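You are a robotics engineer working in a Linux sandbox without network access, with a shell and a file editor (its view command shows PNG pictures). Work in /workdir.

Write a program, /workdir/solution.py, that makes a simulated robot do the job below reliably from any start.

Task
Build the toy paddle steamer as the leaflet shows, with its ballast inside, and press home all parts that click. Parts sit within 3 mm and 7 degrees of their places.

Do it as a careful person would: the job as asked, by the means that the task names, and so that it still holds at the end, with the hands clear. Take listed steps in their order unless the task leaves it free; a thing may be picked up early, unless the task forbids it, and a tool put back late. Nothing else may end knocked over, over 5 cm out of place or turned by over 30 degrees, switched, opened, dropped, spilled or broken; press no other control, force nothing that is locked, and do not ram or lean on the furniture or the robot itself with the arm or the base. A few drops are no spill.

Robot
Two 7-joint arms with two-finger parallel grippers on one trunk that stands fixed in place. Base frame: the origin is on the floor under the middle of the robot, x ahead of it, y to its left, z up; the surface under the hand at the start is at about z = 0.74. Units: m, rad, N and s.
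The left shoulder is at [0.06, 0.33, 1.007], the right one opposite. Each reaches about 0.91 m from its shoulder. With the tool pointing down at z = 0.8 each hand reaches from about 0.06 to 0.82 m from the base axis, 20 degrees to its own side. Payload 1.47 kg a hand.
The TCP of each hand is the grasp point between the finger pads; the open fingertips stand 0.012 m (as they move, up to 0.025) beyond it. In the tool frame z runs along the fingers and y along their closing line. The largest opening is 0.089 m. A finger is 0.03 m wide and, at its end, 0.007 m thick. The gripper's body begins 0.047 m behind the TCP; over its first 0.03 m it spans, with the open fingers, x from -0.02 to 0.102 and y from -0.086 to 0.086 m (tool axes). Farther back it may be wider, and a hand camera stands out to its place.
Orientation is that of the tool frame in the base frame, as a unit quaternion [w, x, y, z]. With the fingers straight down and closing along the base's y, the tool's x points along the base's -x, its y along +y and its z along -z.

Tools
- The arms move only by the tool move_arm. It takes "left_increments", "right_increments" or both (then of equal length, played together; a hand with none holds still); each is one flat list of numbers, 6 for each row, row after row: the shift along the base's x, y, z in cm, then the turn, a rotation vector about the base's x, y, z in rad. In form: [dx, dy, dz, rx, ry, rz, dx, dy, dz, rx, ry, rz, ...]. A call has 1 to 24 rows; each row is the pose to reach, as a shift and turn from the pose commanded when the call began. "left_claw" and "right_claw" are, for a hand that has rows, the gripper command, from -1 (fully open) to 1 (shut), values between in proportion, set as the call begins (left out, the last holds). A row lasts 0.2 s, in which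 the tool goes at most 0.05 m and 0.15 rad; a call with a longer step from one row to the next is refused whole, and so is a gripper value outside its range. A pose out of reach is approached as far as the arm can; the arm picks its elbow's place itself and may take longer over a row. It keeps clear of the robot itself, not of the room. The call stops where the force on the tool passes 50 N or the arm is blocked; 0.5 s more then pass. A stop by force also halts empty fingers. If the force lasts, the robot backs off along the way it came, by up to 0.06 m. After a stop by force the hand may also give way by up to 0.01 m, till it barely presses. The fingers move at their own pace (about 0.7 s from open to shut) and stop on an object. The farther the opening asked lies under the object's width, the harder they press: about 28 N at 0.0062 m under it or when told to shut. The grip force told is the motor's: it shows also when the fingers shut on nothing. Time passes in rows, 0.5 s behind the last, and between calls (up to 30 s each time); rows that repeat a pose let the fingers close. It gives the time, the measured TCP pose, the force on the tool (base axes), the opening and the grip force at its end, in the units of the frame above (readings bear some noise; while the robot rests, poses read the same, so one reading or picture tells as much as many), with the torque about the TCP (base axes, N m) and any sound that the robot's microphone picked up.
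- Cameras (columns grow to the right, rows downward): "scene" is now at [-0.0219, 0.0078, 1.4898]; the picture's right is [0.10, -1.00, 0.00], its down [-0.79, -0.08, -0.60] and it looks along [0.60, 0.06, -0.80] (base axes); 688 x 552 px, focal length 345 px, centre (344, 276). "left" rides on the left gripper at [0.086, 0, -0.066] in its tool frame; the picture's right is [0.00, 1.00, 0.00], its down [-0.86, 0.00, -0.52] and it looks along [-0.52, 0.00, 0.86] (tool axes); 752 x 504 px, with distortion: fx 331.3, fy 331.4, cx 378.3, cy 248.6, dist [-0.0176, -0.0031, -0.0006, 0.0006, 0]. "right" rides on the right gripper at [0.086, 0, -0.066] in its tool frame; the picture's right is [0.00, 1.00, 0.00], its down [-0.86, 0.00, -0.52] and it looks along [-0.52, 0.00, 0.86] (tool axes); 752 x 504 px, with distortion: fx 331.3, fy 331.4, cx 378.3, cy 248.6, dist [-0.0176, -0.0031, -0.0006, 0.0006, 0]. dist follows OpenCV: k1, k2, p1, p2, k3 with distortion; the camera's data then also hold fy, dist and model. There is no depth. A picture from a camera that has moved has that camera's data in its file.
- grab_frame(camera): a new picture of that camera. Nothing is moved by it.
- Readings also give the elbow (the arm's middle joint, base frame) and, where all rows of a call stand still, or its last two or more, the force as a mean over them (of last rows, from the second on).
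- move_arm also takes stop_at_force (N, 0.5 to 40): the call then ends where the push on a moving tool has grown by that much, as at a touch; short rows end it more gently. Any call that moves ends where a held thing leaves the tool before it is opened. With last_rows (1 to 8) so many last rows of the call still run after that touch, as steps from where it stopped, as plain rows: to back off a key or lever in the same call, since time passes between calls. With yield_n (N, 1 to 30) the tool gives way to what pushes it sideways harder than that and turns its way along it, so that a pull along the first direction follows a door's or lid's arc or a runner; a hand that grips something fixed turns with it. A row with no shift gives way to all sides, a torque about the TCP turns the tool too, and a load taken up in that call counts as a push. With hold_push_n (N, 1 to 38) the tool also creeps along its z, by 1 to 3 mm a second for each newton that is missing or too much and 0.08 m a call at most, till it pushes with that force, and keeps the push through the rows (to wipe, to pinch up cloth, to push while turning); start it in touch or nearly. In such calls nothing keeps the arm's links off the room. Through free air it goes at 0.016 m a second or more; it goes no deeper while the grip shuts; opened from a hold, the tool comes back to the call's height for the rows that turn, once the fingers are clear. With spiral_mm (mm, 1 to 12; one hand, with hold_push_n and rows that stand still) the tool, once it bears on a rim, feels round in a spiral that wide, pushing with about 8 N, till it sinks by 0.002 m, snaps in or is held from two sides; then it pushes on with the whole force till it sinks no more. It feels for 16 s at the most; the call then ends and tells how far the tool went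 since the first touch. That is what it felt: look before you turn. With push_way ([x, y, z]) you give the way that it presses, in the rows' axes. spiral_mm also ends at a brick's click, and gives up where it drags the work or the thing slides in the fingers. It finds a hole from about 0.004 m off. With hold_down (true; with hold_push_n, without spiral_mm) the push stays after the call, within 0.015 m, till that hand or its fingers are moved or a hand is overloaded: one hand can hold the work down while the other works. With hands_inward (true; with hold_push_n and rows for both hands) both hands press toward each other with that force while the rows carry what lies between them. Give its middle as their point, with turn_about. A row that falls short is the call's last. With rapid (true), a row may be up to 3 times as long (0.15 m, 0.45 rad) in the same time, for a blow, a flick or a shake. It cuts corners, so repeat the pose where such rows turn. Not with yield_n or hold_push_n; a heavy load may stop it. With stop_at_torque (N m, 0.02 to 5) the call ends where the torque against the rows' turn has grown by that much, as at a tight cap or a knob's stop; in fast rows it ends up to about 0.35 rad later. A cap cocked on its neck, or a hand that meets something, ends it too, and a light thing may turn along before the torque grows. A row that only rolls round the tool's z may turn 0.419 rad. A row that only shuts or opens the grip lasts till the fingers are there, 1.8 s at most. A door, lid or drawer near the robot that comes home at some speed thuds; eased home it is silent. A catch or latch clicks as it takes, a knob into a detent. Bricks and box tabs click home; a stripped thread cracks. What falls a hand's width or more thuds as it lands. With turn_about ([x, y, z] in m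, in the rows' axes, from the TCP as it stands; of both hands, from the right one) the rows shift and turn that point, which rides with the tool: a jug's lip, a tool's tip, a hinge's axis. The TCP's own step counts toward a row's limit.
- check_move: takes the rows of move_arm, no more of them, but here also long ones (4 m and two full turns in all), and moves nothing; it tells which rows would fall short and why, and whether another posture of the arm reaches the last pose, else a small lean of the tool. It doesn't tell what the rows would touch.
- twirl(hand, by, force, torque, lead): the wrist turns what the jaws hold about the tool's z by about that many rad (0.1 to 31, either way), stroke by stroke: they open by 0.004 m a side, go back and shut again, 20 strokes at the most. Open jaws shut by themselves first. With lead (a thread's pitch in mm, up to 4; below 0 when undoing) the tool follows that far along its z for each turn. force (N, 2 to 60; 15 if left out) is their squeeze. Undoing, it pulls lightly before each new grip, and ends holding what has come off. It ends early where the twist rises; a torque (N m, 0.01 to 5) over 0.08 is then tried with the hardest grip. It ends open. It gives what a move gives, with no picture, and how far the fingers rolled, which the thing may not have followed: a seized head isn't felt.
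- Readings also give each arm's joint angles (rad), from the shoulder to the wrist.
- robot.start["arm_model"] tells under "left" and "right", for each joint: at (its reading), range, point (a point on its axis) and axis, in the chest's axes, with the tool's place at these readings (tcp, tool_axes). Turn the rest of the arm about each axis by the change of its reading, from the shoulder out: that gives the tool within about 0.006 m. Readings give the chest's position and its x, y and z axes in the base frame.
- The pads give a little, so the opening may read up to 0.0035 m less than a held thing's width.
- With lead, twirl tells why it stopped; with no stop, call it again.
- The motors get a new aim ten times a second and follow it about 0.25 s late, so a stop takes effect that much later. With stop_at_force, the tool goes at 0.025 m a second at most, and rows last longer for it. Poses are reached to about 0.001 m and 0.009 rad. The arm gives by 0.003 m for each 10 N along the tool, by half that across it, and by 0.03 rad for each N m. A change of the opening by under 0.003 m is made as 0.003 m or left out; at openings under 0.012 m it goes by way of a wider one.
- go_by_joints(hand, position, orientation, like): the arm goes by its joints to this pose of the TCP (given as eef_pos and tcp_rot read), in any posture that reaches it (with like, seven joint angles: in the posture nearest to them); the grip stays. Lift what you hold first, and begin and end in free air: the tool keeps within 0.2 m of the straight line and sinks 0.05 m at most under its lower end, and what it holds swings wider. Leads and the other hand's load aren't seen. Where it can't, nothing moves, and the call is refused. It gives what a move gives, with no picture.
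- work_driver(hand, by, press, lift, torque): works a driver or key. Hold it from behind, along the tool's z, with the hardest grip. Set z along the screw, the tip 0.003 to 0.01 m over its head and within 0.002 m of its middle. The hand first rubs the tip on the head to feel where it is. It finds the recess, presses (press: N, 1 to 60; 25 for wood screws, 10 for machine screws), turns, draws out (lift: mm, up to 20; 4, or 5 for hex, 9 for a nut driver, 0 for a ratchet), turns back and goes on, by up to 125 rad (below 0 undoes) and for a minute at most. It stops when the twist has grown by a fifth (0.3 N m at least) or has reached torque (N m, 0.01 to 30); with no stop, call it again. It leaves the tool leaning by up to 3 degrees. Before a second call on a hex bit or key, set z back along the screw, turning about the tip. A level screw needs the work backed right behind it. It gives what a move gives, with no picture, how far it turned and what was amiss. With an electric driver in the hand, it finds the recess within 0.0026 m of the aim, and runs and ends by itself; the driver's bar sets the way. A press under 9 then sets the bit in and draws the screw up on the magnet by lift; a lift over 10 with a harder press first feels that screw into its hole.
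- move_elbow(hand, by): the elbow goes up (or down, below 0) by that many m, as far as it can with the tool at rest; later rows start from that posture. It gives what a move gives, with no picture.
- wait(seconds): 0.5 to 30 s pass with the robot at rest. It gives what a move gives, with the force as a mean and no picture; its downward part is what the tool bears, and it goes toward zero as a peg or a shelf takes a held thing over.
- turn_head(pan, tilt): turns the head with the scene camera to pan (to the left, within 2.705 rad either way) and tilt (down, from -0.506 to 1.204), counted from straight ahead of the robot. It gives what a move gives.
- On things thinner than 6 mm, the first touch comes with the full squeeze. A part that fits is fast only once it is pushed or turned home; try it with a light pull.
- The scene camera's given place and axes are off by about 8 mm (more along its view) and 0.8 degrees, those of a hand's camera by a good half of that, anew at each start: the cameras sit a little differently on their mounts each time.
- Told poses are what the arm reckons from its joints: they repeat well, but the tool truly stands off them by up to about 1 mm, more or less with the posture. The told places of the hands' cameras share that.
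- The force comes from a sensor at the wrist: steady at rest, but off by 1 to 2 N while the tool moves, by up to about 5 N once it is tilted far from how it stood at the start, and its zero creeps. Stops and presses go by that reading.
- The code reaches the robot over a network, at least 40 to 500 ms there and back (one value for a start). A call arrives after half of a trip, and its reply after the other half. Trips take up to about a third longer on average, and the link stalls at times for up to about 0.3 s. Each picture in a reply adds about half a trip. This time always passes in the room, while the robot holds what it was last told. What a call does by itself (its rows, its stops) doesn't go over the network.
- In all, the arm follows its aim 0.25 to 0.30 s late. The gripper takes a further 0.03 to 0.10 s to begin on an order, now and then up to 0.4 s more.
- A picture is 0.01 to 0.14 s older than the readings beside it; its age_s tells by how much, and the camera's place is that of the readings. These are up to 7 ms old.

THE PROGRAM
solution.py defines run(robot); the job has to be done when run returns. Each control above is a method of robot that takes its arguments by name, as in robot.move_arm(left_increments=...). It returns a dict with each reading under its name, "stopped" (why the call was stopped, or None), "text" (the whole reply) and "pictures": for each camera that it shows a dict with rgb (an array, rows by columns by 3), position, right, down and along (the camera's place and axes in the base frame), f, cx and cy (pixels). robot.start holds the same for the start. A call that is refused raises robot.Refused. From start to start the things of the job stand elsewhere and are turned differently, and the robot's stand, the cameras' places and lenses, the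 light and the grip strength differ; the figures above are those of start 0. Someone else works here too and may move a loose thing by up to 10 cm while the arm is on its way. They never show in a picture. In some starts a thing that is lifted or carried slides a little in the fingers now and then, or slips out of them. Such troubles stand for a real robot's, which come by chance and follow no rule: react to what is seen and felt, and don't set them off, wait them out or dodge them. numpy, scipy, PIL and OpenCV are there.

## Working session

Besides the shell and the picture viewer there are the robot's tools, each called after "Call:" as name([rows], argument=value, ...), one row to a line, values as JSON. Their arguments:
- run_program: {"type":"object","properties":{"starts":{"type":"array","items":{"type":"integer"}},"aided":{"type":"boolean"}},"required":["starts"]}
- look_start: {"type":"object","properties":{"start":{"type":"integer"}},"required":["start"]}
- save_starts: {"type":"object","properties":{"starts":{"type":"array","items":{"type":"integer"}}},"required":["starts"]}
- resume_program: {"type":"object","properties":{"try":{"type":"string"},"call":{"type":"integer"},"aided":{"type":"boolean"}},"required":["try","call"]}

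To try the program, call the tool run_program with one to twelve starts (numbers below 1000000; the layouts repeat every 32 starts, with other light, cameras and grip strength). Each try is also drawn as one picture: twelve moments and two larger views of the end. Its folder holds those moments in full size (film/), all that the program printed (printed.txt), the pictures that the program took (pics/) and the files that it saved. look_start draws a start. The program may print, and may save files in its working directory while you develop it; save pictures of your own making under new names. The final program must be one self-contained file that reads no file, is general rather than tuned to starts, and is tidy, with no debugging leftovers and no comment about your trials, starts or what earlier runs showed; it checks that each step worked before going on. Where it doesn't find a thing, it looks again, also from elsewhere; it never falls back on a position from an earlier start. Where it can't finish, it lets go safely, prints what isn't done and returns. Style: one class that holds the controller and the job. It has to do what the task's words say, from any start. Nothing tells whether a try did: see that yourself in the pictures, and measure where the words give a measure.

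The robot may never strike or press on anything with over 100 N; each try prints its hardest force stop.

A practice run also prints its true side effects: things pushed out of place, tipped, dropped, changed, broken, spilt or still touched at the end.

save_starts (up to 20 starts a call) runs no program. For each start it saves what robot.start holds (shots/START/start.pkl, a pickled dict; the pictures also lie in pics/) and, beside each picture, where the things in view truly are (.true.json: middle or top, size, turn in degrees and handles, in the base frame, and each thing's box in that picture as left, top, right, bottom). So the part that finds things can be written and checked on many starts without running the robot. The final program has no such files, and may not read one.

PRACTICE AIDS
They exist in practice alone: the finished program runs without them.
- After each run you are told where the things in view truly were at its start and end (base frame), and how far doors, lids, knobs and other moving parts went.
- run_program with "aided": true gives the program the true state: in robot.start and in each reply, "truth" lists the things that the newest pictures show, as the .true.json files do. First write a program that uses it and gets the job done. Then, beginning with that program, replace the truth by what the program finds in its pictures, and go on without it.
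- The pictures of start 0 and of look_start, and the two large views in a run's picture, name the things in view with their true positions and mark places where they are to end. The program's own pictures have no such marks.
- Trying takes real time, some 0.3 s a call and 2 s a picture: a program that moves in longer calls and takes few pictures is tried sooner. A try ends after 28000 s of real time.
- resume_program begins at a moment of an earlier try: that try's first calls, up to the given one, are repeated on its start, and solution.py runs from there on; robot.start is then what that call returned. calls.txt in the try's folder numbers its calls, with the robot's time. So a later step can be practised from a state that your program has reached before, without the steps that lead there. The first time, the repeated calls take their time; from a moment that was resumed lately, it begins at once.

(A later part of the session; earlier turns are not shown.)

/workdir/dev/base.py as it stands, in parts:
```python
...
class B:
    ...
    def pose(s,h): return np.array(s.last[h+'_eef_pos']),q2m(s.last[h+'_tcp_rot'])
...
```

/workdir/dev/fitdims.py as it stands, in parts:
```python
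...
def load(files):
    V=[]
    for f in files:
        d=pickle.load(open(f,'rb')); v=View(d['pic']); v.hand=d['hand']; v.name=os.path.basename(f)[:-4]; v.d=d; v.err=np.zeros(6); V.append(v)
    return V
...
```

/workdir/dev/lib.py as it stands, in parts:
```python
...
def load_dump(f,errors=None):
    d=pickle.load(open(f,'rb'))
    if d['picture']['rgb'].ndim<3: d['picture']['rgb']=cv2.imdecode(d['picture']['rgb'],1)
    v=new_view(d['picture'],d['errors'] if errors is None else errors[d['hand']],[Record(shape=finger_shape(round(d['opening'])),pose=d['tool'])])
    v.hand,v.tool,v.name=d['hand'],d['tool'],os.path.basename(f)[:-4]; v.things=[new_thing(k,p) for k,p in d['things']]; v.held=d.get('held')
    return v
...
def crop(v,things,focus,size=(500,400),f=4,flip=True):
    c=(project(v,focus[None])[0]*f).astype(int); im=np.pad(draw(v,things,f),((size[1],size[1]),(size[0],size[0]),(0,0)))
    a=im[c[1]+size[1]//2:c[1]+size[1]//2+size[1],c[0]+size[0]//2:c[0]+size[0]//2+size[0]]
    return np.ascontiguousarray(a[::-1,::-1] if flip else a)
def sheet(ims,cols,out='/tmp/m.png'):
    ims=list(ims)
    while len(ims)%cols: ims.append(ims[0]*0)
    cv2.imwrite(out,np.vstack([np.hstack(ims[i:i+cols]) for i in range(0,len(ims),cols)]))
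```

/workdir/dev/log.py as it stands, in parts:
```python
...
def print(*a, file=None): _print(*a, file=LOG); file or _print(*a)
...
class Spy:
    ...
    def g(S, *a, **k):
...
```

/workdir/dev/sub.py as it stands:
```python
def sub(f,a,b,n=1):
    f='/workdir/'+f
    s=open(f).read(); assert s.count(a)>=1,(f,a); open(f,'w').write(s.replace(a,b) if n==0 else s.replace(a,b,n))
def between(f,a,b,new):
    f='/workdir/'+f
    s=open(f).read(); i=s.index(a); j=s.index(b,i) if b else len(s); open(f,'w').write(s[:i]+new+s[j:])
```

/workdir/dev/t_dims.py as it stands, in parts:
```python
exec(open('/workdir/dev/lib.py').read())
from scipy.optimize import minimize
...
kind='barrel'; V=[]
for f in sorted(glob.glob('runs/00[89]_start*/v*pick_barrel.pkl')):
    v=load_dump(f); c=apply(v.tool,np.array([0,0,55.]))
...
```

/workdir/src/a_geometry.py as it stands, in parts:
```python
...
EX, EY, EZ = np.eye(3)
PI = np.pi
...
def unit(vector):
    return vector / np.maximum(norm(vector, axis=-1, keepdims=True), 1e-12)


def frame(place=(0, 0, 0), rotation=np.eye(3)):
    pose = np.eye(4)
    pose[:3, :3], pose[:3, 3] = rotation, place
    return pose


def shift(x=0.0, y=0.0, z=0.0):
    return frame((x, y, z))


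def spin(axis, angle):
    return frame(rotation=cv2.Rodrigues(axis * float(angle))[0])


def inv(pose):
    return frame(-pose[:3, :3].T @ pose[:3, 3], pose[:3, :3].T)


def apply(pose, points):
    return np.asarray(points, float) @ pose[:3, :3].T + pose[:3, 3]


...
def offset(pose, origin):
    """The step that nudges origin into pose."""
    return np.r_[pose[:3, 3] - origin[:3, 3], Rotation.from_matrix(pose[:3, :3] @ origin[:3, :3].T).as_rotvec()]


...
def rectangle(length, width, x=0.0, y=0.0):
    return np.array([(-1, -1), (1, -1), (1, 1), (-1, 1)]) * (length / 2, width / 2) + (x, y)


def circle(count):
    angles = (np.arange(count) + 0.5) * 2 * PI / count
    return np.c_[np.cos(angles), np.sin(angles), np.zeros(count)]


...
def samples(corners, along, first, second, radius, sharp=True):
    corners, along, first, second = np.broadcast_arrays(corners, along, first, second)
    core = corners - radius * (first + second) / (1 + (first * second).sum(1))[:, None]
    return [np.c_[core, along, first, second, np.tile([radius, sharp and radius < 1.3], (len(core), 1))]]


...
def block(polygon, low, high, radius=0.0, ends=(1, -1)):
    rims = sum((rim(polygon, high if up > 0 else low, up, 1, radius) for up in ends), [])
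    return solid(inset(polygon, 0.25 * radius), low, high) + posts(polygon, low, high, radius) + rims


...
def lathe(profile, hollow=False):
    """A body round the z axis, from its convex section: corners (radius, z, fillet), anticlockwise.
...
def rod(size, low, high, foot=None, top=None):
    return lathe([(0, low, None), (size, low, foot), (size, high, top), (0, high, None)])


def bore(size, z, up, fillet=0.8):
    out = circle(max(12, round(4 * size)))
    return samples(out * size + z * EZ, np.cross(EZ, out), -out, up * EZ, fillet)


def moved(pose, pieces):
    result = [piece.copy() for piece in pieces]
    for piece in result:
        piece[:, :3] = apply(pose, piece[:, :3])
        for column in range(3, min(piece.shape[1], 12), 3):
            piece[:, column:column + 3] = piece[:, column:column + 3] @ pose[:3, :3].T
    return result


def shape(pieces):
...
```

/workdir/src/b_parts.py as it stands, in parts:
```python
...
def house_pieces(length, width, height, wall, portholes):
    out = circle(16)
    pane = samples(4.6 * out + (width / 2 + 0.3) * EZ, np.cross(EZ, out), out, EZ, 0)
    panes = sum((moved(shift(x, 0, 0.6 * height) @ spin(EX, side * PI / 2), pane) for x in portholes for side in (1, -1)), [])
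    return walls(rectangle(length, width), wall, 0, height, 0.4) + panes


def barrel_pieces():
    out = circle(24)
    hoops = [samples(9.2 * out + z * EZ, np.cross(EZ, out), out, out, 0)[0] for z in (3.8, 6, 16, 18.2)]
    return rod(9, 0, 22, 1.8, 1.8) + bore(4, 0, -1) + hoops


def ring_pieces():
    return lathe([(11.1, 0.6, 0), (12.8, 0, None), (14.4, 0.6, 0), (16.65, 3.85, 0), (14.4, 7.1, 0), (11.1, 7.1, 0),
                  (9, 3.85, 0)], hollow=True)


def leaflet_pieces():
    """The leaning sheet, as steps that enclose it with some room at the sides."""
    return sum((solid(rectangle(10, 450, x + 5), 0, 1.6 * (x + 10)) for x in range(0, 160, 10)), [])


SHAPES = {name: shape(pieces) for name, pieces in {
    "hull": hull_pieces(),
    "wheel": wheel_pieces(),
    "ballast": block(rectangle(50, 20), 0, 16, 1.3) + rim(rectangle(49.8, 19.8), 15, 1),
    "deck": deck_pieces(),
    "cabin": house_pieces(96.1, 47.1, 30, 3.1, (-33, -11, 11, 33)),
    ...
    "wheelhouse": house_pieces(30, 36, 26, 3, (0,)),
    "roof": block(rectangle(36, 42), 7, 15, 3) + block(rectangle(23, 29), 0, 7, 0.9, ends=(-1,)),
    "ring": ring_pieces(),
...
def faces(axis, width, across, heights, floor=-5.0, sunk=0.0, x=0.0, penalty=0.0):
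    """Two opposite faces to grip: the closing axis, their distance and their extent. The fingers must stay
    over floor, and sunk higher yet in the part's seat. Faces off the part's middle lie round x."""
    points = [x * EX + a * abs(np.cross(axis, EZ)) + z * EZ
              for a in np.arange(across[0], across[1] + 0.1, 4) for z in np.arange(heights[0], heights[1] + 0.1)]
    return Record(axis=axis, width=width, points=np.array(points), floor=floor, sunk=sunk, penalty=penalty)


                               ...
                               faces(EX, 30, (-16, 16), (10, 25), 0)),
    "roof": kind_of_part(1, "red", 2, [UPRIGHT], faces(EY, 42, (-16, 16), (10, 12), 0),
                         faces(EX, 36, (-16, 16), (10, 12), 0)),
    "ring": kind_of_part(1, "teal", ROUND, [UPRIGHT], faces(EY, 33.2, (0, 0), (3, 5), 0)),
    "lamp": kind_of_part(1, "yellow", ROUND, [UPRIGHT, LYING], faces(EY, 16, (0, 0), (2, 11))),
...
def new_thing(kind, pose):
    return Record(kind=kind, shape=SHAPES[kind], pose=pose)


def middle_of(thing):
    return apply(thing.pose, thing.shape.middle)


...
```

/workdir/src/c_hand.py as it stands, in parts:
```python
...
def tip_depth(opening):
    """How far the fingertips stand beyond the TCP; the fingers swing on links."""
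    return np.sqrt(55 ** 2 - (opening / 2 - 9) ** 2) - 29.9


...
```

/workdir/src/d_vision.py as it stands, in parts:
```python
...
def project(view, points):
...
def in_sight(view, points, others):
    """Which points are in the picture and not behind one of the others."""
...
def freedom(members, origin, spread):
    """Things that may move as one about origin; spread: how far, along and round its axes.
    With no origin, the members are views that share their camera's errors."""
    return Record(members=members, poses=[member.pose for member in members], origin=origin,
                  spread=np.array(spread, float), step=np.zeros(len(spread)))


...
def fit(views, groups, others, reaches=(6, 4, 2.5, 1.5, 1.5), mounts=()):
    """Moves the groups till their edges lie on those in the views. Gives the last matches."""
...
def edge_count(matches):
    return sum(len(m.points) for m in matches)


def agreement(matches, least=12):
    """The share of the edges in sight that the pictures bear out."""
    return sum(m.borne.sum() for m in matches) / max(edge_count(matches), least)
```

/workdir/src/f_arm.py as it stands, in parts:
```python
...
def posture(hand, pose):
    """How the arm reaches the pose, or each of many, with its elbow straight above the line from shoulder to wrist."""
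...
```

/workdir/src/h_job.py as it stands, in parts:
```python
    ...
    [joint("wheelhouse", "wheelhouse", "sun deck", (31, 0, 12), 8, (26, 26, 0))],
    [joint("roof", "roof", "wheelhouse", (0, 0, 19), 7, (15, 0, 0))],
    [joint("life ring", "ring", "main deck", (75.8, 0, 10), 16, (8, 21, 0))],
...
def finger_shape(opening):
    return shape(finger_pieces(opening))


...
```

```bash
cd /workdir; cat > dev/t_held.py <<'E'
exec(open('/workdir/dev/lib.py').read())
from collections import defaultdict
ims=[]; H=defaultdict(list)
def classes(v,g0):
    kind,in_tool,width=v.held
    r=Record(**vars(v)); r.pose=inv(v.tool)@v.pose; r.screens=[Record(shape=finger_shape(round(width)),pose=np.eye(4))]
    pads=shift(z=tip_depth(width)-6); out=[]
    g1=-v.tool[2,:3]; angs=[np.arctan2(g[0],g[2]) for g in (g0,g1)]
    def attempt(origin,start,spread,reaches):
        p=new_thing(kind,origin@start@inv(origin)@in_tool)
        m=fit([r],[freedom([p],origin,spread)],[],reaches); return (agreement(m),p,edge_count(m))
    out.append(attempt(pads,np.eye(4),(0.7,0.5,0.5,0.006,0.012,0.006),(4,3,2,1.5,1.5)))
    out.append(max([attempt(pads@spin(EY,a),shift(z=d),(0.6,0.5,2,0.006,0.012,0.006),(5,4,3,2,1.5,1.5)) for a in {round(angs[0],1),round(angs[1],1),round(np.mean(angs),1)} for d in (2,4,6,9)],key=lambda e:e[0]))
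    out.append(max([attempt(pads,shift(0,0,z)@spin(EY,s),(1,0.5,1.5,0.006,0.1,0.006),(7,5,3,2,1.5,1.5)) for z in (0,4) for s in (0,-.12,.12,-.25,.25)],key=lambda e:e[0]))
    return r,out
for d in sorted(glob.glob('runs/00[89]_start*')):
  last=-9
  for f in sorted(glob.glob(d+'/v*.pkl')):
    n=int(f.split('/v')[1][:4])
    if '_pick_' in f: g0=-pickle.load(open(f,'rb'))['tool'][2,:3]; first=True
    if 'sight' not in f or not first: continue
    first=False
    v=load_dump(f); r,out=classes(v,g0)
    pads=shift(z=tip_depth(v.held[2])-6); H[v.held[0]].append(out[0][0])
    if max(out[1][0],out[2][0])>out[0][0]+0.1:
        print(f[5:-4].replace('_sight','').replace('_start',''),*[f"| {a:.2f} n{n} "+' '.join(f'{x:.1f}' for x in offset(p.pose@inv(v.held[1])@pads,pads)[[0,2,4]]*(1,1,57)) for a,p,n in out])
    if out[0][0]<0.62 and v.held[0] in sys.argv[1:]: ims.append(crop(r,[out[0][1]],apply(v.held[1],SHAPES[v.held[0]].middle),(400,300),2))
for k in H: print(k,np.round(sorted(H[k]),2))
sheet(ims[:12],4)
E
time python dev/t_held.py band ballast roof barrel lamp
```

```text
0080/v0424_ERR | 0.70 n96 -0.0 0.1 -0.2 | 0.85 n98 -2.4 2.4 0.1 | 0.84 n108 -0.4 0.6 -2.2
0081/v0104_main_deck | 0.26 n259 -0.3 0.4 -0.4 | 0.71 n250 -0.7 5.7 0.0 | 0.70 n250 -0.9 5.6 0.1
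0082/v0184_aft_funnel | 0.67 n97 -1.2 -0.7 0.0 | 0.92 n97 -0.7 -1.8 -0.1 | 0.91 n97 -0.7 -1.8 -0.5
0082/v0239_ERR | 0.71 n101 -0.1 -0.1 0.1 | 0.74 n102 -0.1 -0.2 0.1 | 0.81 n101 0.1 -0.4 -0.8
0087/v0078_ballast | 0.62 n84 -0.2 0.1 0.1 | 0.65 n83 -0.5 0.5 -0.1 | 0.74 n82 -1.4 1.5 -0.8
0087/v0103_paddle_wheel | 0.66 n209 -1.1 -0.2 0.0 | 0.74 n209 -1.0 -0.1 -0.0 | 0.81 n211 -2.0 0.9 0.5
0090/v0225_fore_band | 0.42 n101 -0.7 -0.2 -0.0 | 0.45 n99 -0.6 0.1 -0.3 | 0.59 n102 -0.8 -0.0 -2.3
0090/v0337_roof | 0.53 n50 0.5 0.4 -0.1 | 0.52 n50 0.0 0.8 -0.3 | 0.80 n50 -1.4 2.2 -1.5
0090/v0404_life_ring | 0.13 n112 1.0 0.5 0.1 | 0.57 n115 -0.2 3.7 -0.1 | 0.60 n116 -0.3 3.8 -0.0
0091/v0160_main_deck | 0.25 n260 -0.2 0.3 -0.5 | 0.74 n254 -0.2 6.5 -0.1 | 0.74 n254 -0.2 6.4 -0.1
0091/v0205_sun_deck | 0.54 n241 0.2 1.0 0.5 | 0.87 n240 -0.9 2.4 -0.4 | 0.86 n240 -1.2 2.7 -0.5
0091/v0343_fore_band | 0.49 n101 0.4 0.2 -0.0 | 0.56 n100 -0.3 1.3 -0.5 | 0.61 n101 -0.9 1.8 -2.4
0091/v0411_roof | 0.44 n56 1.6 1.0 0.1 | 0.58 n55 0.3 2.7 -0.6 | 0.67 n48 -0.7 3.7 -2.0
0091/v0471_life_ring | 0.25 n112 1.4 0.6 -0.1 | 0.62 n116 -0.3 3.7 -0.0 | 0.62 n116 -0.4 3.8 0.2
0091/v0511_port_barrel | 0.42 n65 -0.2 -0.1 -0.0 | 0.45 n66 -0.5 0.2 -0.1 | 0.57 n68 -1.3 2.3 -7.1
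0091/v0611_mast_lamp | 0.73 n25 -0.2 0.1 -0.1 | 0.92 n25 -0.5 0.5 -0.1 | 1.00 n24 -0.0 0.1 -7.4
0092/v0062_ballast | 0.81 n72 0.7 0.4 -0.5 | 0.89 n73 -0.0 1.3 -0.6 | 0.93 n82 -0.9 2.3 -1.9
0092/v0362_roof | 0.69 n42 0.7 0.1 -0.3 | 0.68 n42 0.1 0.7 -0.4 | 0.90 n48 -1.1 -0.9 9.2
0092/v0409_ERR | 0.62 n37 1.5 0.9 0.3 | 0.84 n40 -2.2 3.6 0.4 | 0.92 n38 -1.4 2.3 3.6
0092/v0454_ERR | 0.53 n34 -1.2 -0.6 0.1 | 0.88 n42 -1.2 7.0 -0.4 | 0.83 n42 0.4 5.4 -0.1
0092/v0483_ERR | 0.37 n42 0.4 0.2 -0.1 | 0.72 n36 -1.5 3.0 0.3 | 0.83 n36 -0.9 2.3 2.1
0093/v0076_ballast | 0.87 n72 -0.4 -0.3 -0.2 | 0.97 n83 -0.5 -0.2 -0.1 | 0.95 n82 -0.4 -0.3 -0.6
0093/v0112_main_deck | 0.55 n276 0.0 -0.6 -0.2 | 0.67 n276 0.2 -1.1 0.1 | 0.74 n276 0.8 -1.4 0.0
0093/v0152_long_cabin | 0.81 n311 -0.4 -0.8 -0.2 | 0.90 n311 -0.1 -1.2 -0.0 | 0.92 n311 -0.0 -1.3 -0.0
0093/v0175_sun_deck | 0.68 n252 -0.2 -0.4 -0.1 | 0.68 n252 -0.0 -0.6 -0.0 | 0.78 n252 0.4 -1.0 0.2
0093/v0413_life_ring | 0.54 n110 -0.4 -0.2 -0.1 | 0.61 n112 -0.4 3.4 0.0 | 0.65 n115 0.7 2.1 2.1
0093/v0513_mast | 0.23 n67 0.3 0.1 0.2 | 0.58 n71 -0.4 2.1 0.1 | 0.35 n68 -0.3 3.2 -0.8
0094/v0177_sun_deck | 0.41 n240 0.5 0.2 -0.5 | 0.50 n239 0.6 2.6 -0.6 | 0.85 n240 0.3 1.1 -3.9
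0094/v0200_aft_funnel | 0.62 n97 -1.5 -0.5 0.9 | 0.79 n97 -2.4 0.0 1.1 | 0.91 n96 -0.8 -1.4 2.8
0095/v0312_ERR | 0.52 n253 0.7 1.3 0.1 | 0.77 n253 -0.6 2.6 -0.5 | 0.77 n253 -0.6 2.7 -0.6
ballast [0.62 0.79 0.8  0.81 0.84 0.85 0.85 0.87 0.92 0.97]
wheel [0.64 0.66 0.73 0.74 0.77 0.78 0.82 0.82 0.82 0.86]
deck [0.25 0.26 0.55 0.7  0.72 0.76 0.78 0.82 0.85]
cabin [0.81 0.85 0.89 0.89 0.89 0.9  0.93 0.94 0.95]
sun deck [0.41 0.52 0.54 0.68 0.78 0.79 0.79 0.8  0.81 0.82 0.85 0.85 0.86 0.87]
funnel [0.62 0.66 0.67 0.67 0.69 0.7  0.7  0.72 0.73 0.75 0.77 0.79 0.8  0.81 0.81 0.81 0.84 0.85 0.87 0.88 0.97]
band [0.42 0.49 0.49 0.56 0.64 0.64 0.65 0.68 0.71 0.72 0.74 0.76 0.86]
wheelhouse [0.78 0.89 0.91 0.91 0.93]
roof [0.37 0.44 0.53 0.53 0.62 0.69 0.83 0.85]
ring [0.13 0.25 0.54]
barrel [0.42 0.49 0.51 0.52 0.54 0.57 0.62 0.64]
mast [0.23 0.55]
lamp [0.73 0.92]
real	0m21.334s
user	0m21.330s
sys	0m0.127s
```

View /tmp/m.png

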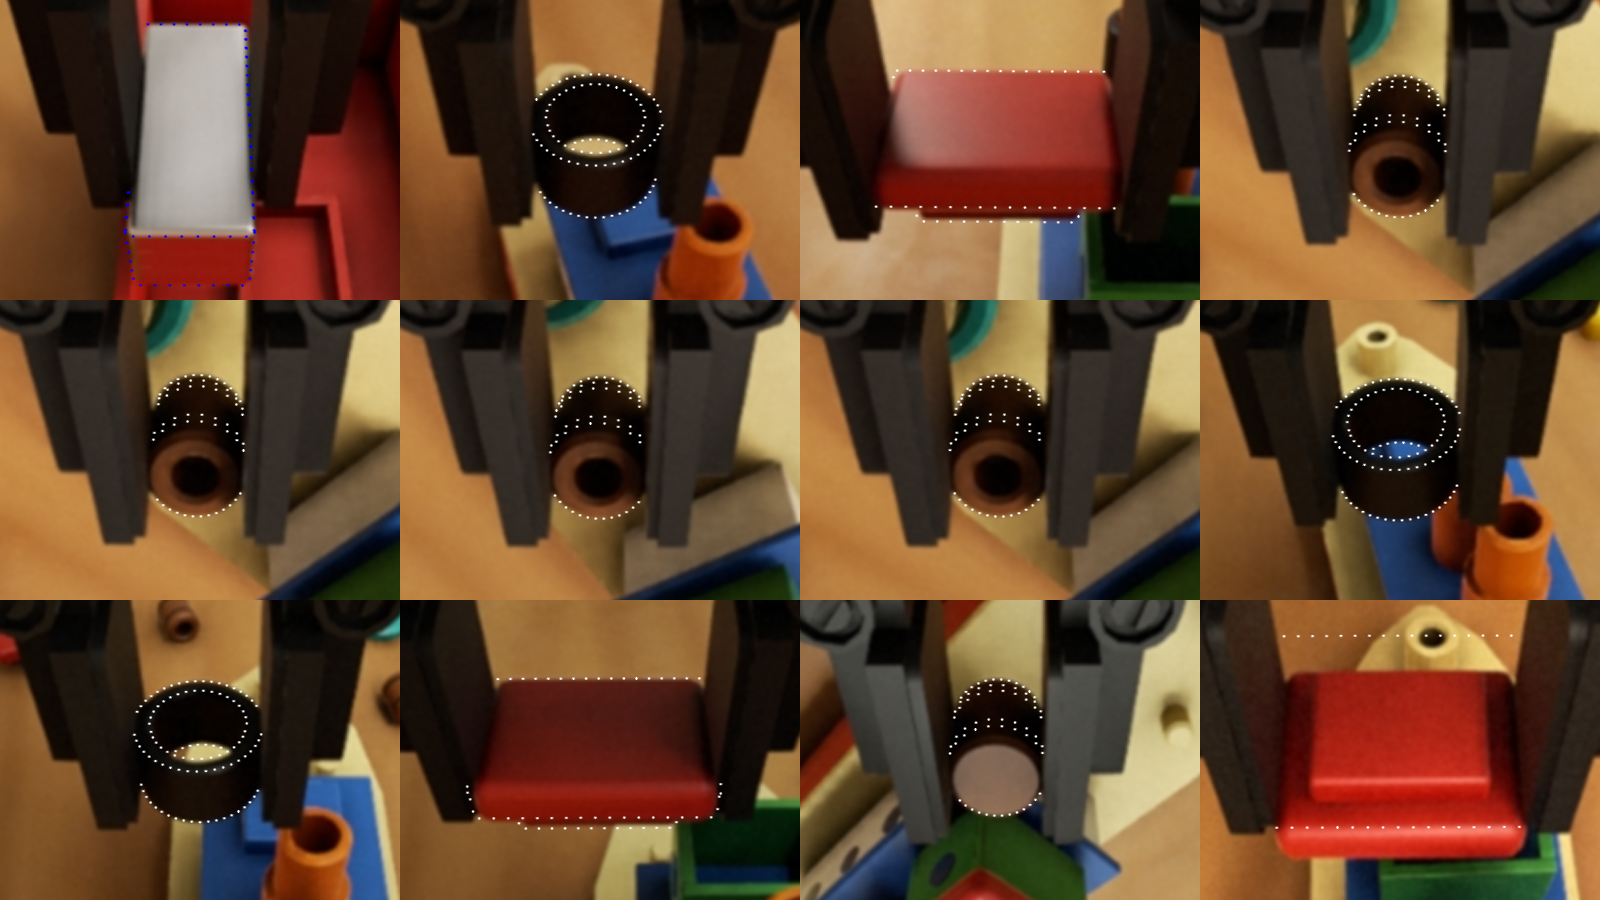

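```bash
cd /workdir; cat > dev/t_dims.py <<'E'
exec(open('/workdir/dev/lib.py').read())
from scipy.optimize import minimize
def roof(p):
    return block(rectangle(p[5],p[6]),p[0],15,p[1])+block(rectangle(p[2],p[3]),0,p[0],p[4],ends=(-1,))
kind='roof'; V=[]
for f in sorted(glob.glob('runs/00[89]_start*/v*_roof.pkl')+glob.glob('runs/009_start2/v04[4-9]*.pkl')):
    v=load_dump(f)
    T=[t for t in v.things if t.kind==kind]
    over='start2' in f and int(f.split('/v')[1][:4])>420
    if v.held or not T or ('start2' in f and 365<int(f.split('/v')[1][:4])<=420): continue
    t=T[0]
    if not in_sight(v,middle_of(t)[None],())[0] or norm(middle_of(t)-v.pose[:3,3])>330: continue
    if over: t.pose=t.pose@shift(z=15)@spin(EX,PI)
    m=fit([v],[freedom([t],frame(middle_of(t)),(5,5,.5,.001,.001,.1))],v.things,(9,6,4,3,2,1.5))
    print(f[5:],round(agreement(m),2),edge_count(m))
    if agreement(m)>.5: V.append((v,t,over))
def cost(p,make,verbose=False):
    S=shape(make(p)); tot=0; ag=[]
    for v,t,_ in V:
        u=Record(kind=kind,shape=S,pose=t.pose)
        m=fit([v],[freedom([u],frame(middle_of(u)),(3,3,.3,.001,.001,.1))],[o for o in v.things if o is not t],(3,2,1.5))
        a=m[0]; e=((project(v,apply(u.pose,a.points))-a.pixels)*a.ways).sum(1)
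        tot+=np.mean(np.where(a.trust>0,np.minimum(e**2,2),2)); ag.append(agreement(m))
    if verbose: print(np.round(ag,2))
    return tot/len(V)
p0=np.array([6,3,23,29,.9,36,42]); print(cost(p0,roof,True))
r=minimize(cost,p0,args=(roof,),method='Nelder-Mead',options=dict(maxfev=200,initial_simplex=p0+np.r_[np.zeros((1,7)),.3*np.eye(7)]))
print(r.x,cost(r.x,roof,True))
S=shape(roof(r.x)); ims=[]
for v,t,o in [e for e in V if e[2]][:5]:
    u=Record(kind=kind,shape=S,pose=t.pose); fit([v],[freedom([u],frame(middle_of(u)),(3,3,.3,.001,.001,.1))],[],(4,2.5,1.5))
    ims.append(crop(v,[u],middle_of(u),(400,400),4))
for f in ['0/v0404_sight_life_ring','1/v0471_sight_life_ring','3/v0513_sight_mast']:
    v=load_dump('runs/009_start'+f+'.pkl'); u=new_thing(v.held[0],v.tool@v.held[1]); ims.append(crop(v,[u],middle_of(u),(400,400),2))
sheet(ims,4)
E
python dev/t_dims.py;  grep -A8 "== .* ring -> " runs/009_start[013]/log.txt | grep "picked\|F4\|seated" | cut -c1-150
```

```text
009_start0/v0330_pick_roof.pkl 0.89 80
009_start0/v0352_seated_roof.pkl 0.77 68
009_start0/v0355_press_roof.pkl 0.77 59
009_start1/v0405_pick_roof.pkl 0.78 68
009_start1/v0428_seated_roof.pkl 0.46 68
009_start1/v0431_press_roof.pkl 0.5 59
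009_start2/v0355_pick_roof.pkl 0.89 68
009_start2/v0440_recover.pkl 0.79 119
009_start2/v0443_recover.pkl 0.85 119
009_start2/v0448_pick_roof.pkl 0.78 116
009_start2/v0448_pick_roof.pkl 0.78 116
009_start2/v0469_recover.pkl 0.85 119
009_start2/v0472_recover.pkl 0.85 119
009_start2/v0477_pick_roof.pkl 0.8 116
009_start2/v0477_pick_roof.pkl 0.8 116
009_start3/v0384_pick_roof.pkl 0.82 68
009_start3/v0402_seated_roof.pkl 0.76 68
009_start4/v0360_pick_roof.pkl 0.71 68
009_start4/v0379_seated_roof.pkl 0.75 68
[0.84 0.77 0.71 0.76 0.88 0.8  0.85 0.79 0.79 0.84 0.87 0.8  0.8  0.79 0.87 0.83 0.93]
0.4638075599144309
[0.88 0.77 0.73 0.82 0.91 0.82 0.88 0.81 0.81 0.86 0.9  0.82 0.82 0.84 0.8  0.87 0.83]
[ 6.03  3.22 23.07 28.93  0.9  35.98 41.93] 0.42542645208243357
runs/009_start0/log.txt-  picked [-1.6  0.3  0.1] score 0.49 open -0.8 [ 0.2  1.6 -0.2  0.9  0. ]
runs/009_start0/log.txt-  [408] F4 stop [-0.3 -0.1 12.6 -0.   0.1 -0.1] f [-0.3  0.3  0. ] open -0.8 [ 0.3  1.8 -0.2  0.8  0.2]
runs/009_start0/log.txt-  seated [ 0.  -0.1 -0.4 -0.2  0.3 -0. ] 0.86 no click
runs/009_start1/log.txt-  picked [-0.8 -0.5  0. ] score 0.45 open -0.3 [ 0.4  2.4 -0.1  0.5  0. ]
runs/009_start1/log.txt-  [475] F4 stop [ 0.  -0.2 12.7 -0.1  0.  -0. ] f [-0.4 -0.1  0.7] open -0.3 [ 0.4  1.9 -0.2  0.8  0.1]
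runs/009_start1/log.txt-  seated [-0.2  0.1 -0.2 -0.1  0.  -0. ] 0.87 no click
runs/009_start3/log.txt-  picked [-2.1 -0.1 -0. ] score 0.53 open -0.3 [ 0.2  1.2 -0.2  1.   0.4]
runs/009_start3/log.txt-  [417] F4 free [ 0.1  0.3 -0.5  0.2  0.1  0.1] f [-0.4 -0.3  2.9] open -0.3 [ 0.4  1.  -0.3  1.2  0.1]
runs/009_start3/log.txt-  seated [-0.1  0.2 -0.5 -0.2  0.1 -0. ] 0.78 no click
```

View /tmp/m.png

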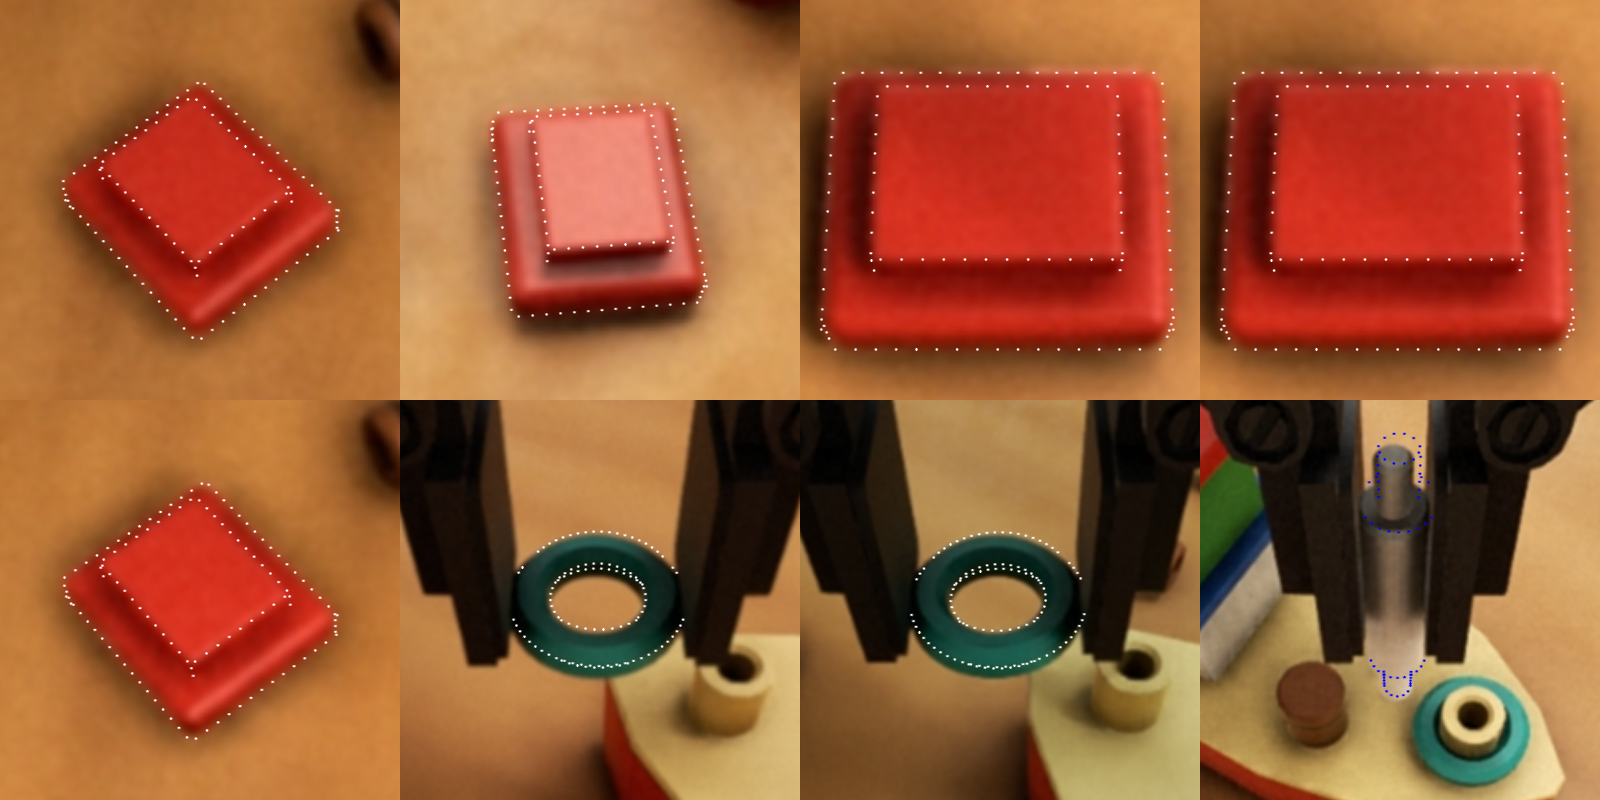

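```bash
cd /workdir; python - <<'E'
exec(open('dev/sub.py').read())
sub('src/b_parts.py','block(rectangle(36, 42), 7, 15, 3) + block(rectangle(23, 29), 0, 7, 0.9, ends=(-1,))','block(rectangle(36, 42), 6, 15, 3.2) + block(rectangle(23, 29), 0, 6, 0.9, ends=(-1,))')
sub('src/b_parts.py','faces(EY, 42, (-16, 16), (10, 12), 0),\n                         faces(EX, 36, (-16, 16), (10, 12), 0)','faces(EY, 42, (-16, 16), (9, 12), 0),\n                         faces(EX, 36, (-16, 16), (9, 12), 0)')
sub('src/h_job.py','(0, 0, 19), 7, (15, 0, 0)','(0, 0, 20), 6, (15, 0, 0)')
sub('src/b_parts.py','''    return rod(9, 0, 22, 1.8, 1.8) + bore(4, 0, -1) + hoops''','''    lids = [samples(7.9 * out + z * EZ, np.cross(EZ, out), up * EZ, up * EZ, 0)[0] for z, up in ((0, -1), (22, 1))]
    return rod(9, 0, 22, 1.8, 1.8) + bore(4, 0, -1) + hoops + lids''')
E
cat > /tmp/a.py <<'E'
exec(open('/workdir/dev/lib.py').read())
ims=[]
for f in ['0/v0404_sight_life_ring','1/v0471_sight_life_ring','3/v0413_sight_life_ring','3/v0513_sight_mast']:
    v=load_dump('runs/009_start'+f+'.pkl')
    kind,in_tool,width=v.held
    r=Record(**vars(v)); r.pose=inv(v.tool)@v.pose; r.screens=[Record(shape=finger_shape(round(width)),pose=np.eye(4))]
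    pads=shift(z=tip_depth(width)-3); F=[]
    for x,z,s in product((-1.5,0,1.5),(0,2),(0,-.1,.1,-.2,.2,-.3,.3)):
        p=new_thing(kind,pads@shift(x,0,z)@spin(EY,s)@inv(pads)@in_tool)
        m=fit([r],[freedom([p],pads,(1,1,1,.006,.06,.006))],[],(4,3,2,1.5,1.5)); F.append((agreement(m),p))
    F.sort(key=lambda e:-e[0])
    for a,p in F[:7:3]: print(f,round(a,2),offset(p.pose@inv(in_tool)@pads,pads)*(1,1,1,57,57,57))
    ims.append(crop(r,[F[0][1]],middle_of(F[0][1]),(400,500),3))
sheet(ims,4)
E
python /tmp/a.py
```

```text
0/v0404_sight_life_ring 0.58 [1.29 0.34 2.1  0.   1.93 0.  ]
0/v0404_sight_life_ring 0.52 [ -0.26   0.3    1.62  -0.   -10.9    0.  ]
0/v0404_sight_life_ring 0.51 [ 1.19  0.35 -0.01  0.01 -9.74  0.  ]
1/v0471_sight_life_ring 0.61 [0.57 0.49 2.67 0.   1.74 0.  ]
1/v0471_sight_life_ring 0.55 [-0.33  0.55  3.12 -0.01 -1.87 -0.  ]
1/v0471_sight_life_ring 0.5 [-0.96  0.52  2.49 -0.01 -9.27 -0.  ]
3/v0413_sight_life_ring 0.65 [0.43 0.06 2.55 0.   1.89 0.  ]
3/v0413_sight_life_ring 0.61 [ -0.67   0.01   1.12  -0.   -11.23  -0.  ]
3/v0413_sight_life_ring 0.6 [0.89 0.05 2.01 0.01 1.45 0.  ]
3/v0513_sight_mast 0.58 [-0.16  0.54  1.92  0.26  0.08  0.04]
3/v0513_sight_mast 0.56 [ 1.57  0.59  0.32  0.1  -0.65  0.02]
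3/v0513_sight_mast 0.44 [-0.08  0.6  -0.05  0.09 -4.21  0.02]
```

View /tmp/m.png

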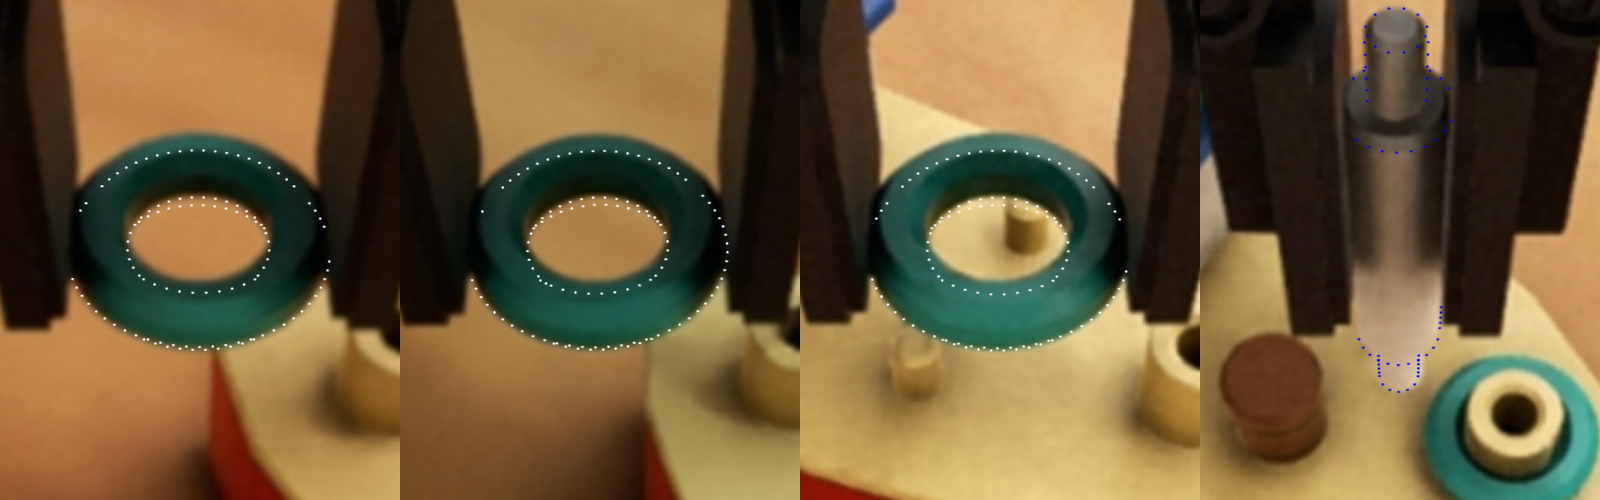

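```bash
cd /workdir; cat > dev/t_dims.py <<'E'
exec(open('/workdir/dev/lib.py').read())
from scipy.optimize import minimize
def ring(p):
    R,r,h,co,ci,do,di,cob,cib,dob,dib=p
    return lathe([(r+cib,0,0),(R-cob,0,0),(R,dob,0),(R,h-do,0),(R-co,h,0),(r+ci,h,0),(r,h-di,0),(r,dib,0)],hollow=True)
kind='ring'; V=[]
for f in sorted(glob.glob('runs/00[89]_start*/v*pick*.pkl')):
    if not ('pick_'+kind+'.' in f or 'ERR' in f): continue
    v=load_dump(f); c=apply(v.tool,np.array([0,0,55.]))
    t=min(v.things,key=lambda t:norm(middle_of(t)-c))
    if t.kind==kind: V.append((v,t,(3,3,.3,.001,.001,.001)))
V=V[::2]
for f in sorted(glob.glob('runs/00[89]_start*/v*sight_life_ring.pkl')):
    v=load_dump(f); V.append((v,new_thing(kind,v.tool@v.held[1]),(1,1,.5,.005,.005,.001)))
def cost(p,make,verbose=False):
    S=shape(make(p)); tot=0; ag=[]
    for v,t,sp in V:
        u=Record(kind=kind,shape=S,pose=t.pose)
        m=fit([v],[freedom([u],frame(middle_of(u)),sp)],[],(5,4,3,2.5))
        a=m[0]; e=((project(v,apply(u.pose,a.points))-a.pixels)*a.ways).sum(1)
        tot+=np.mean(np.where(a.trust>0,np.minimum(abs(e),3),3)); ag.append(agreement(m))
    if verbose: print(np.round(ag,2))
    return tot/len(V)
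p0=np.array([16.6,9,8,2.6,2.4,3.2,3.2,1.5,1.5,1.5,1.5]); print(cost(p0,ring,True))
r=minimize(cost,p0,args=(ring,),method='Nelder-Mead',options=dict(maxfev=400,initial_simplex=p0+np.r_[np.zeros((1,11)),.5*np.eye(11)]))
print(r.x,cost(r.x,ring,True))
S=shape(ring(r.x)); ims=[]
for v,t,sp in V[:4:2]+V[-6::3]:
    u=Record(kind=kind,shape=S,pose=t.pose); fit([v],[freedom([u],frame(middle_of(u)),sp)],[],(5,4,2.5,1.5))
    ims.append((255*(crop(v,[u],middle_of(u),(400,400),5 if sp[0]==3 else 4)/255)**.6).astype(np.uint8)); print(offset(u.pose,t.pose))
sheet(ims,4)
E
python dev/t_dims.py
```

```text
[0.44 0.43 0.42 0.41 0.42 0.44 0.97 1.   0.96 0.95 0.99 1.  ]
0.7117019925897422
[0.76 0.7  0.62 0.74 0.68 0.71 0.91 0.92 0.96 0.89 0.92 0.93]
[16.36  8.93  8.    2.67  2.4   3.67  2.92  1.28  1.72  1.61  1.82] 0.5684957389194659
[-0.95  0.07  0.01  0.   -0.   -0.  ]
[ 0.12  0.07 -0.01  0.   -0.    0.  ]
[ 1.2   0.14 -0.11 -0.    0.   -0.  ]
[ 0.91  0.27 -0.06 -0.    0.    0.  ]
```

View /tmp/m.png

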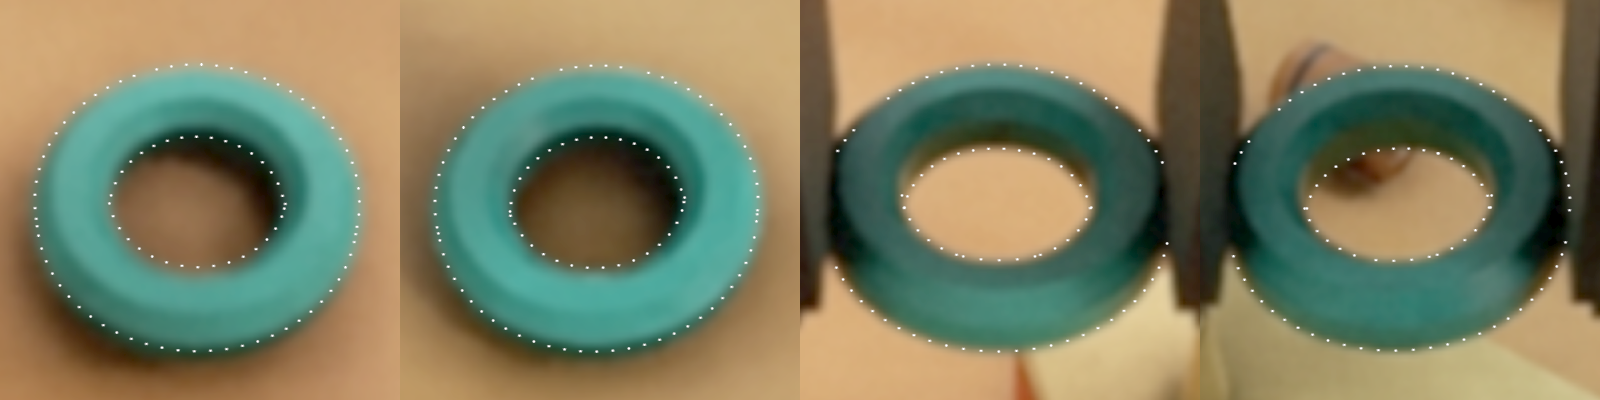

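```bash
cd /workdir; python - <<'E'
exec(open('dev/sub.py').read())
sub('src/a_geometry.py','''def moved(pose, pieces):''','''def line_round(size, z, outward_share, upward_share):
    """A line drawn round the z axis, on a face that looks so far outward and upward."""
    out = circle(max(12, round(3 * size)))
    normal = unit(outward_share * out + upward_share * EZ)
    return samples(out * size + z * EZ, np.cross(EZ, out), normal, normal, 0)


def moved(pose, pieces):''')
between('src/b_parts.py','def barrel_pieces','def leaflet_pieces','''def barrel_pieces():
    hoops = sum((line_round(9.2, z, 1, 0) for z in (3.8, 6, 16, 18.2)), [])
    return rod(9, 0, 22, 1.8, 1.8) + bore(4, 0, -1) + hoops + line_round(7.9, 0, 0, -1) + line_round(7.9, 22, 0, 1)


def ring_pieces():
    section = [(10.6, 0, 0), (15, 0, 0), (16.3, 1.6, 0), (16.6, 4.3, 0), (14, 8, 0), (11.4, 8, 0), (9, 4.3, 0), (9.1, 1.8, 0)]
    return lathe(section, hollow=True) + line_round(16.6, 4.3, 1, 0) + line_round(9, 4.3, -1, 0)


''')
sub('src/b_parts.py','''    out = circle(16)
    pane = samples(4.6 * out + (width / 2 + 0.3) * EZ, np.cross(EZ, out), out, EZ, 0)
''','''    pane = line_round(4.6, width / 2 + 0.3, 0, 1)
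''')
between('dev/t_dims.py','def ring(p)','kind=','''def ring(p):
    R,r,z,zi,co,ci,cob,cib,d=p
    return lathe([(r+cib,0,0),(R-cob,0,0),(R-.2,d,0),(R,z,0),(R-co,8,0),(r+ci,8,0),(r,zi,0),(r+.1,d,0)],hollow=True)+ line_round(R, z, 1, 0) + line_round(r, zi, -1, 0)
''')
sub('dev/t_dims.py','[16.6,9,8,2.6,2.4,3.2,3.2,1.5,1.5,1.5,1.5]','[16.6,9,4.3,4.3,2.6,2.4,1.5,1.5,1.7]')
sub('dev/t_dims.py','(1,11)),.5*np.eye(11)','(1,9)),.4*np.eye(9)')
E
python dev/t_dims.py
```

```text
[0.78 0.78 0.7  0.8  0.78 0.77 0.53 0.56 0.59 0.61 0.46 0.58]
0.7511899331798974
[0.84 0.84 0.81 0.82 0.82 0.81 0.85 0.83 0.83 0.82 0.91 0.88]
[16.54  8.98  4.83  5.18  3.13  2.22  1.17  1.34  1.2 ] 0.45712330334167267
[-0.02  0.34 -0.02 -0.   -0.   -0.  ]
[ 0.81  0.54 -0.03  0.   -0.    0.  ]
[ 1.04  0.06 -0.03 -0.    0.   -0.  ]
[ 0.85  0.18  0.08 -0.    0.   -0.  ]
```

View /tmp/m.png

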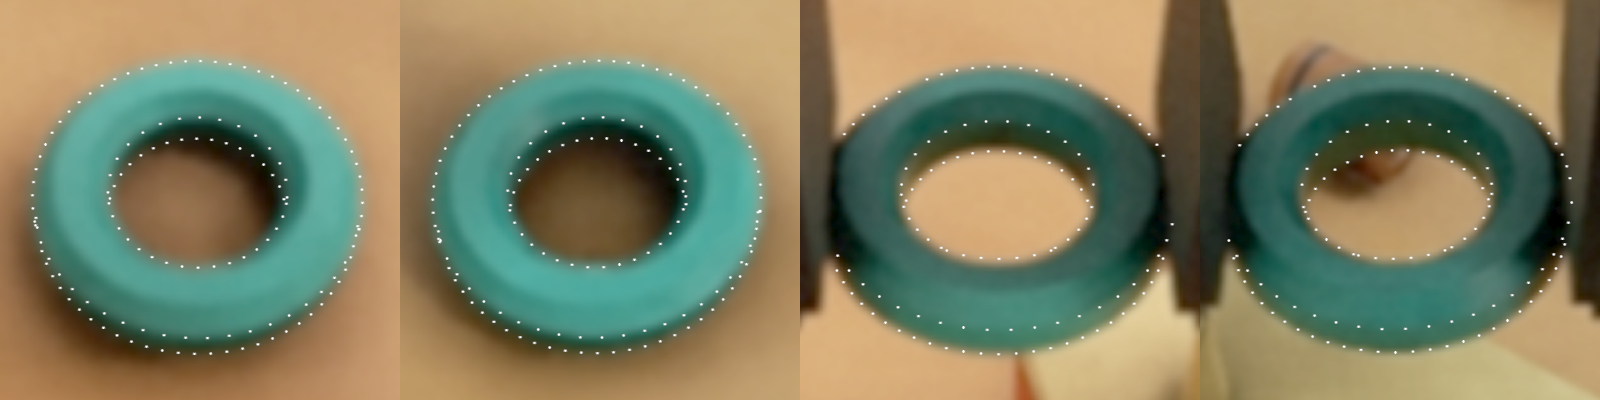

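```bash
cd /workdir; python - <<'E'
exec(open('dev/sub.py').read())
between('src/b_parts.py','    section = [(10.6','\n\n\ndef leaflet','''    section = [(10.3, 0, 0), (15.3, 0, 0), (16.35, 1.2, 0), (16.55, 4.9, 0), (13.6, 8, 0), (11.3, 8, 0), (9, 5.1, 0), (9.1, 1.2, 0)]
    return lathe(section, hollow=True) + line_round(16.55, 4.9, 1, 0) + line_round(9, 5.1, -1, 0)''')
sub('src/b_parts.py','faces(EY, 33.2, (0, 0), (3, 5), 0)','faces(EY, 33, (0, 0), (3, 5), 0)')
E
sed -n '/\[351\] roof/,/\[397\]/p' runs/009_start2/log.txt | cut -c1-260 | head -30; sed -n '357,366p' runs/009_start2/calls.txt | cut -c1-250; cat > /tmp/a.py <<'E'
exec(open('/workdir/dev/lib.py').read())
for f in sorted(glob.glob('runs/009_start2/v03[5-9]*.pkl')):
    d=pickle.load(open(f,'rb')); a=posture(d['hand'],d['tool']); print(f[-24:],d['hand'],d['tool'][:3,3],d['tool'][:3,2],round(float(a.span)),a.joints)
E
python /tmp/a.py
```

```text
== [351] roof -> roof right cost 2.7 w42 tilt 10/10 at [ 733. -137.] clock 646.0 real 891
  picked [-0.4 -0.8 -1. ] score 0.89 open 0.0 [ 0.1  1.2 -0.2  0.9  1. ]
  held [-1.1 -0.   0.9  0.1  8.2 -0.1] 0.95 other 0.97 [-1.1  0.9  8.1]
  boat [ 0.5 -0.2  0.5  0.5 -0.1 -0. ] 0.78
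  [366] F4 stop [  3.1 -12.9   5.6  -0.8  -0.3  -6.6] f [-0.1  0.3  0.7] open 0.0 [ 0.3  0.9 -0.3  1.3 -1. ]
  held [-1.6 -0.   1.6  0.1 -0.9 -0.1] 0.95 other 0.96 [-1.6  1.6 -0.9]
  boat [-4.9  2.2 -0.4  0.   0.  -1.9] 0.8
  [374] F4 stop [-22.4  -6.9   5.4  -0.6   0.3   0.9] f [0.  0.4 0.8] open 0.0 [ 0.3  1.1 -0.2  1.2 -1.1]
  held [-5.5  0.   3.1 -0.1  0.4  0.1] 0.98 other 0.98 [-5.5  3.1  0.4]
  boat [0. 0. 0. 0. 0. 0.] 0.11
Setback: the boat is not where it was.
  held [ 0.3  0.   0.3 -0.1  0.1  0.1] 1.04 other 0.94 [ 0.2  0.3 -0.1]
  [385] F3 stop [-16.4  -8.6   0.   -1.   -0.1   1.1] f [0.1 0.3 0.2] open 0.0 [ 0.4  1.1 -0.4  1.1 -2.2]
  boat [0. 0. 0. 0. 0. 0.] 0.28
  things lamp:0.00 mast:0.00 barrel:0.75 ring:0.51 roof:0.88 barrel:0.86 missing {} hull [604.5  99.8] -73 reach [642.8]
== [397] roof -> roof right cost 6.9 w42 tilt 50/50 at [ 708. -143.] clock 761.5 real 1072
357 659.4 s move_arm
358 660.9 s move_arm
359 662.5 s move_arm
360 667.4 s move_arm
361 668.6 s move_arm
362 668.8 s grab_frame
363 670.8 s move_arm
364 670.9 s grab_frame
365 673.4 s move_arm
366 675.8 s move_arm
art2/v0355_pick_roof.pkl right [ 729.9 -136.   817.8] [ 0.15 -0.09 -0.99] 595 [ 0.32  0.87  0.    1.22 -0.16  0.94  0.91]
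rt2/v0362_sight_roof.pkl right [639.1 106.5 883.1] [-0.05  0.15 -0.99] 649 [ 0.6   1.21  0.    0.4   0.15  1.49 -1.21]
rt2/v0364_sight_roof.pkl right [575.9  84.8 882.9] [-0.05  0.15 -0.99] 586 [ 0.63  0.71  0.    1.29  0.17  1.1  -1.24]
rt2/v0370_sight_roof.pkl right [613.9 116.5 887.3] [-0.02  0.03 -1.  ] 648 [ 0.67  1.14  0.    0.51  0.03  1.49 -1.25]
rt2/v0372_sight_roof.pkl right [548.9  95.3 885.8] [-0.02  0.03 -1.  ] 585 [ 0.7   0.69  0.    1.3   0.04  1.15 -1.22]
art2/v0378_ERR_sight.pkl right [615.7 117.8 884.8] [-0.03  0.04 -1.  ] 649 [ 0.66  1.2   0.    0.4   0.04  1.54 -1.22]
art2/v0380_ERR_sight.pkl right [550.2  98.3 885.8] [-0.03  0.04 -1.  ] 588 [ 0.7   0.7   0.    1.28  0.05  1.16 -1.2 ]
09_start2/v0383_down.pkl right [ 708.6 -143.1  786.5] [-0.03  0.   -1.  ] 607 [ 0.28  0.95  0.    1.12  0.01  1.1  -2.36]
start2/v0394_recover.pkl right [702.1 -97.7 895.3] [ 0.19  0.06 -0.98] 571 [ 0.35  0.65  0.    1.39 -0.01  0.9  -1.22]
start2/v0397_recover.pkl right [ 728.  -188.4  895.5] [ 0.19  0.06 -0.98] 572 [0.2  0.65 0.   1.39 0.02 0.91 1.22]
```

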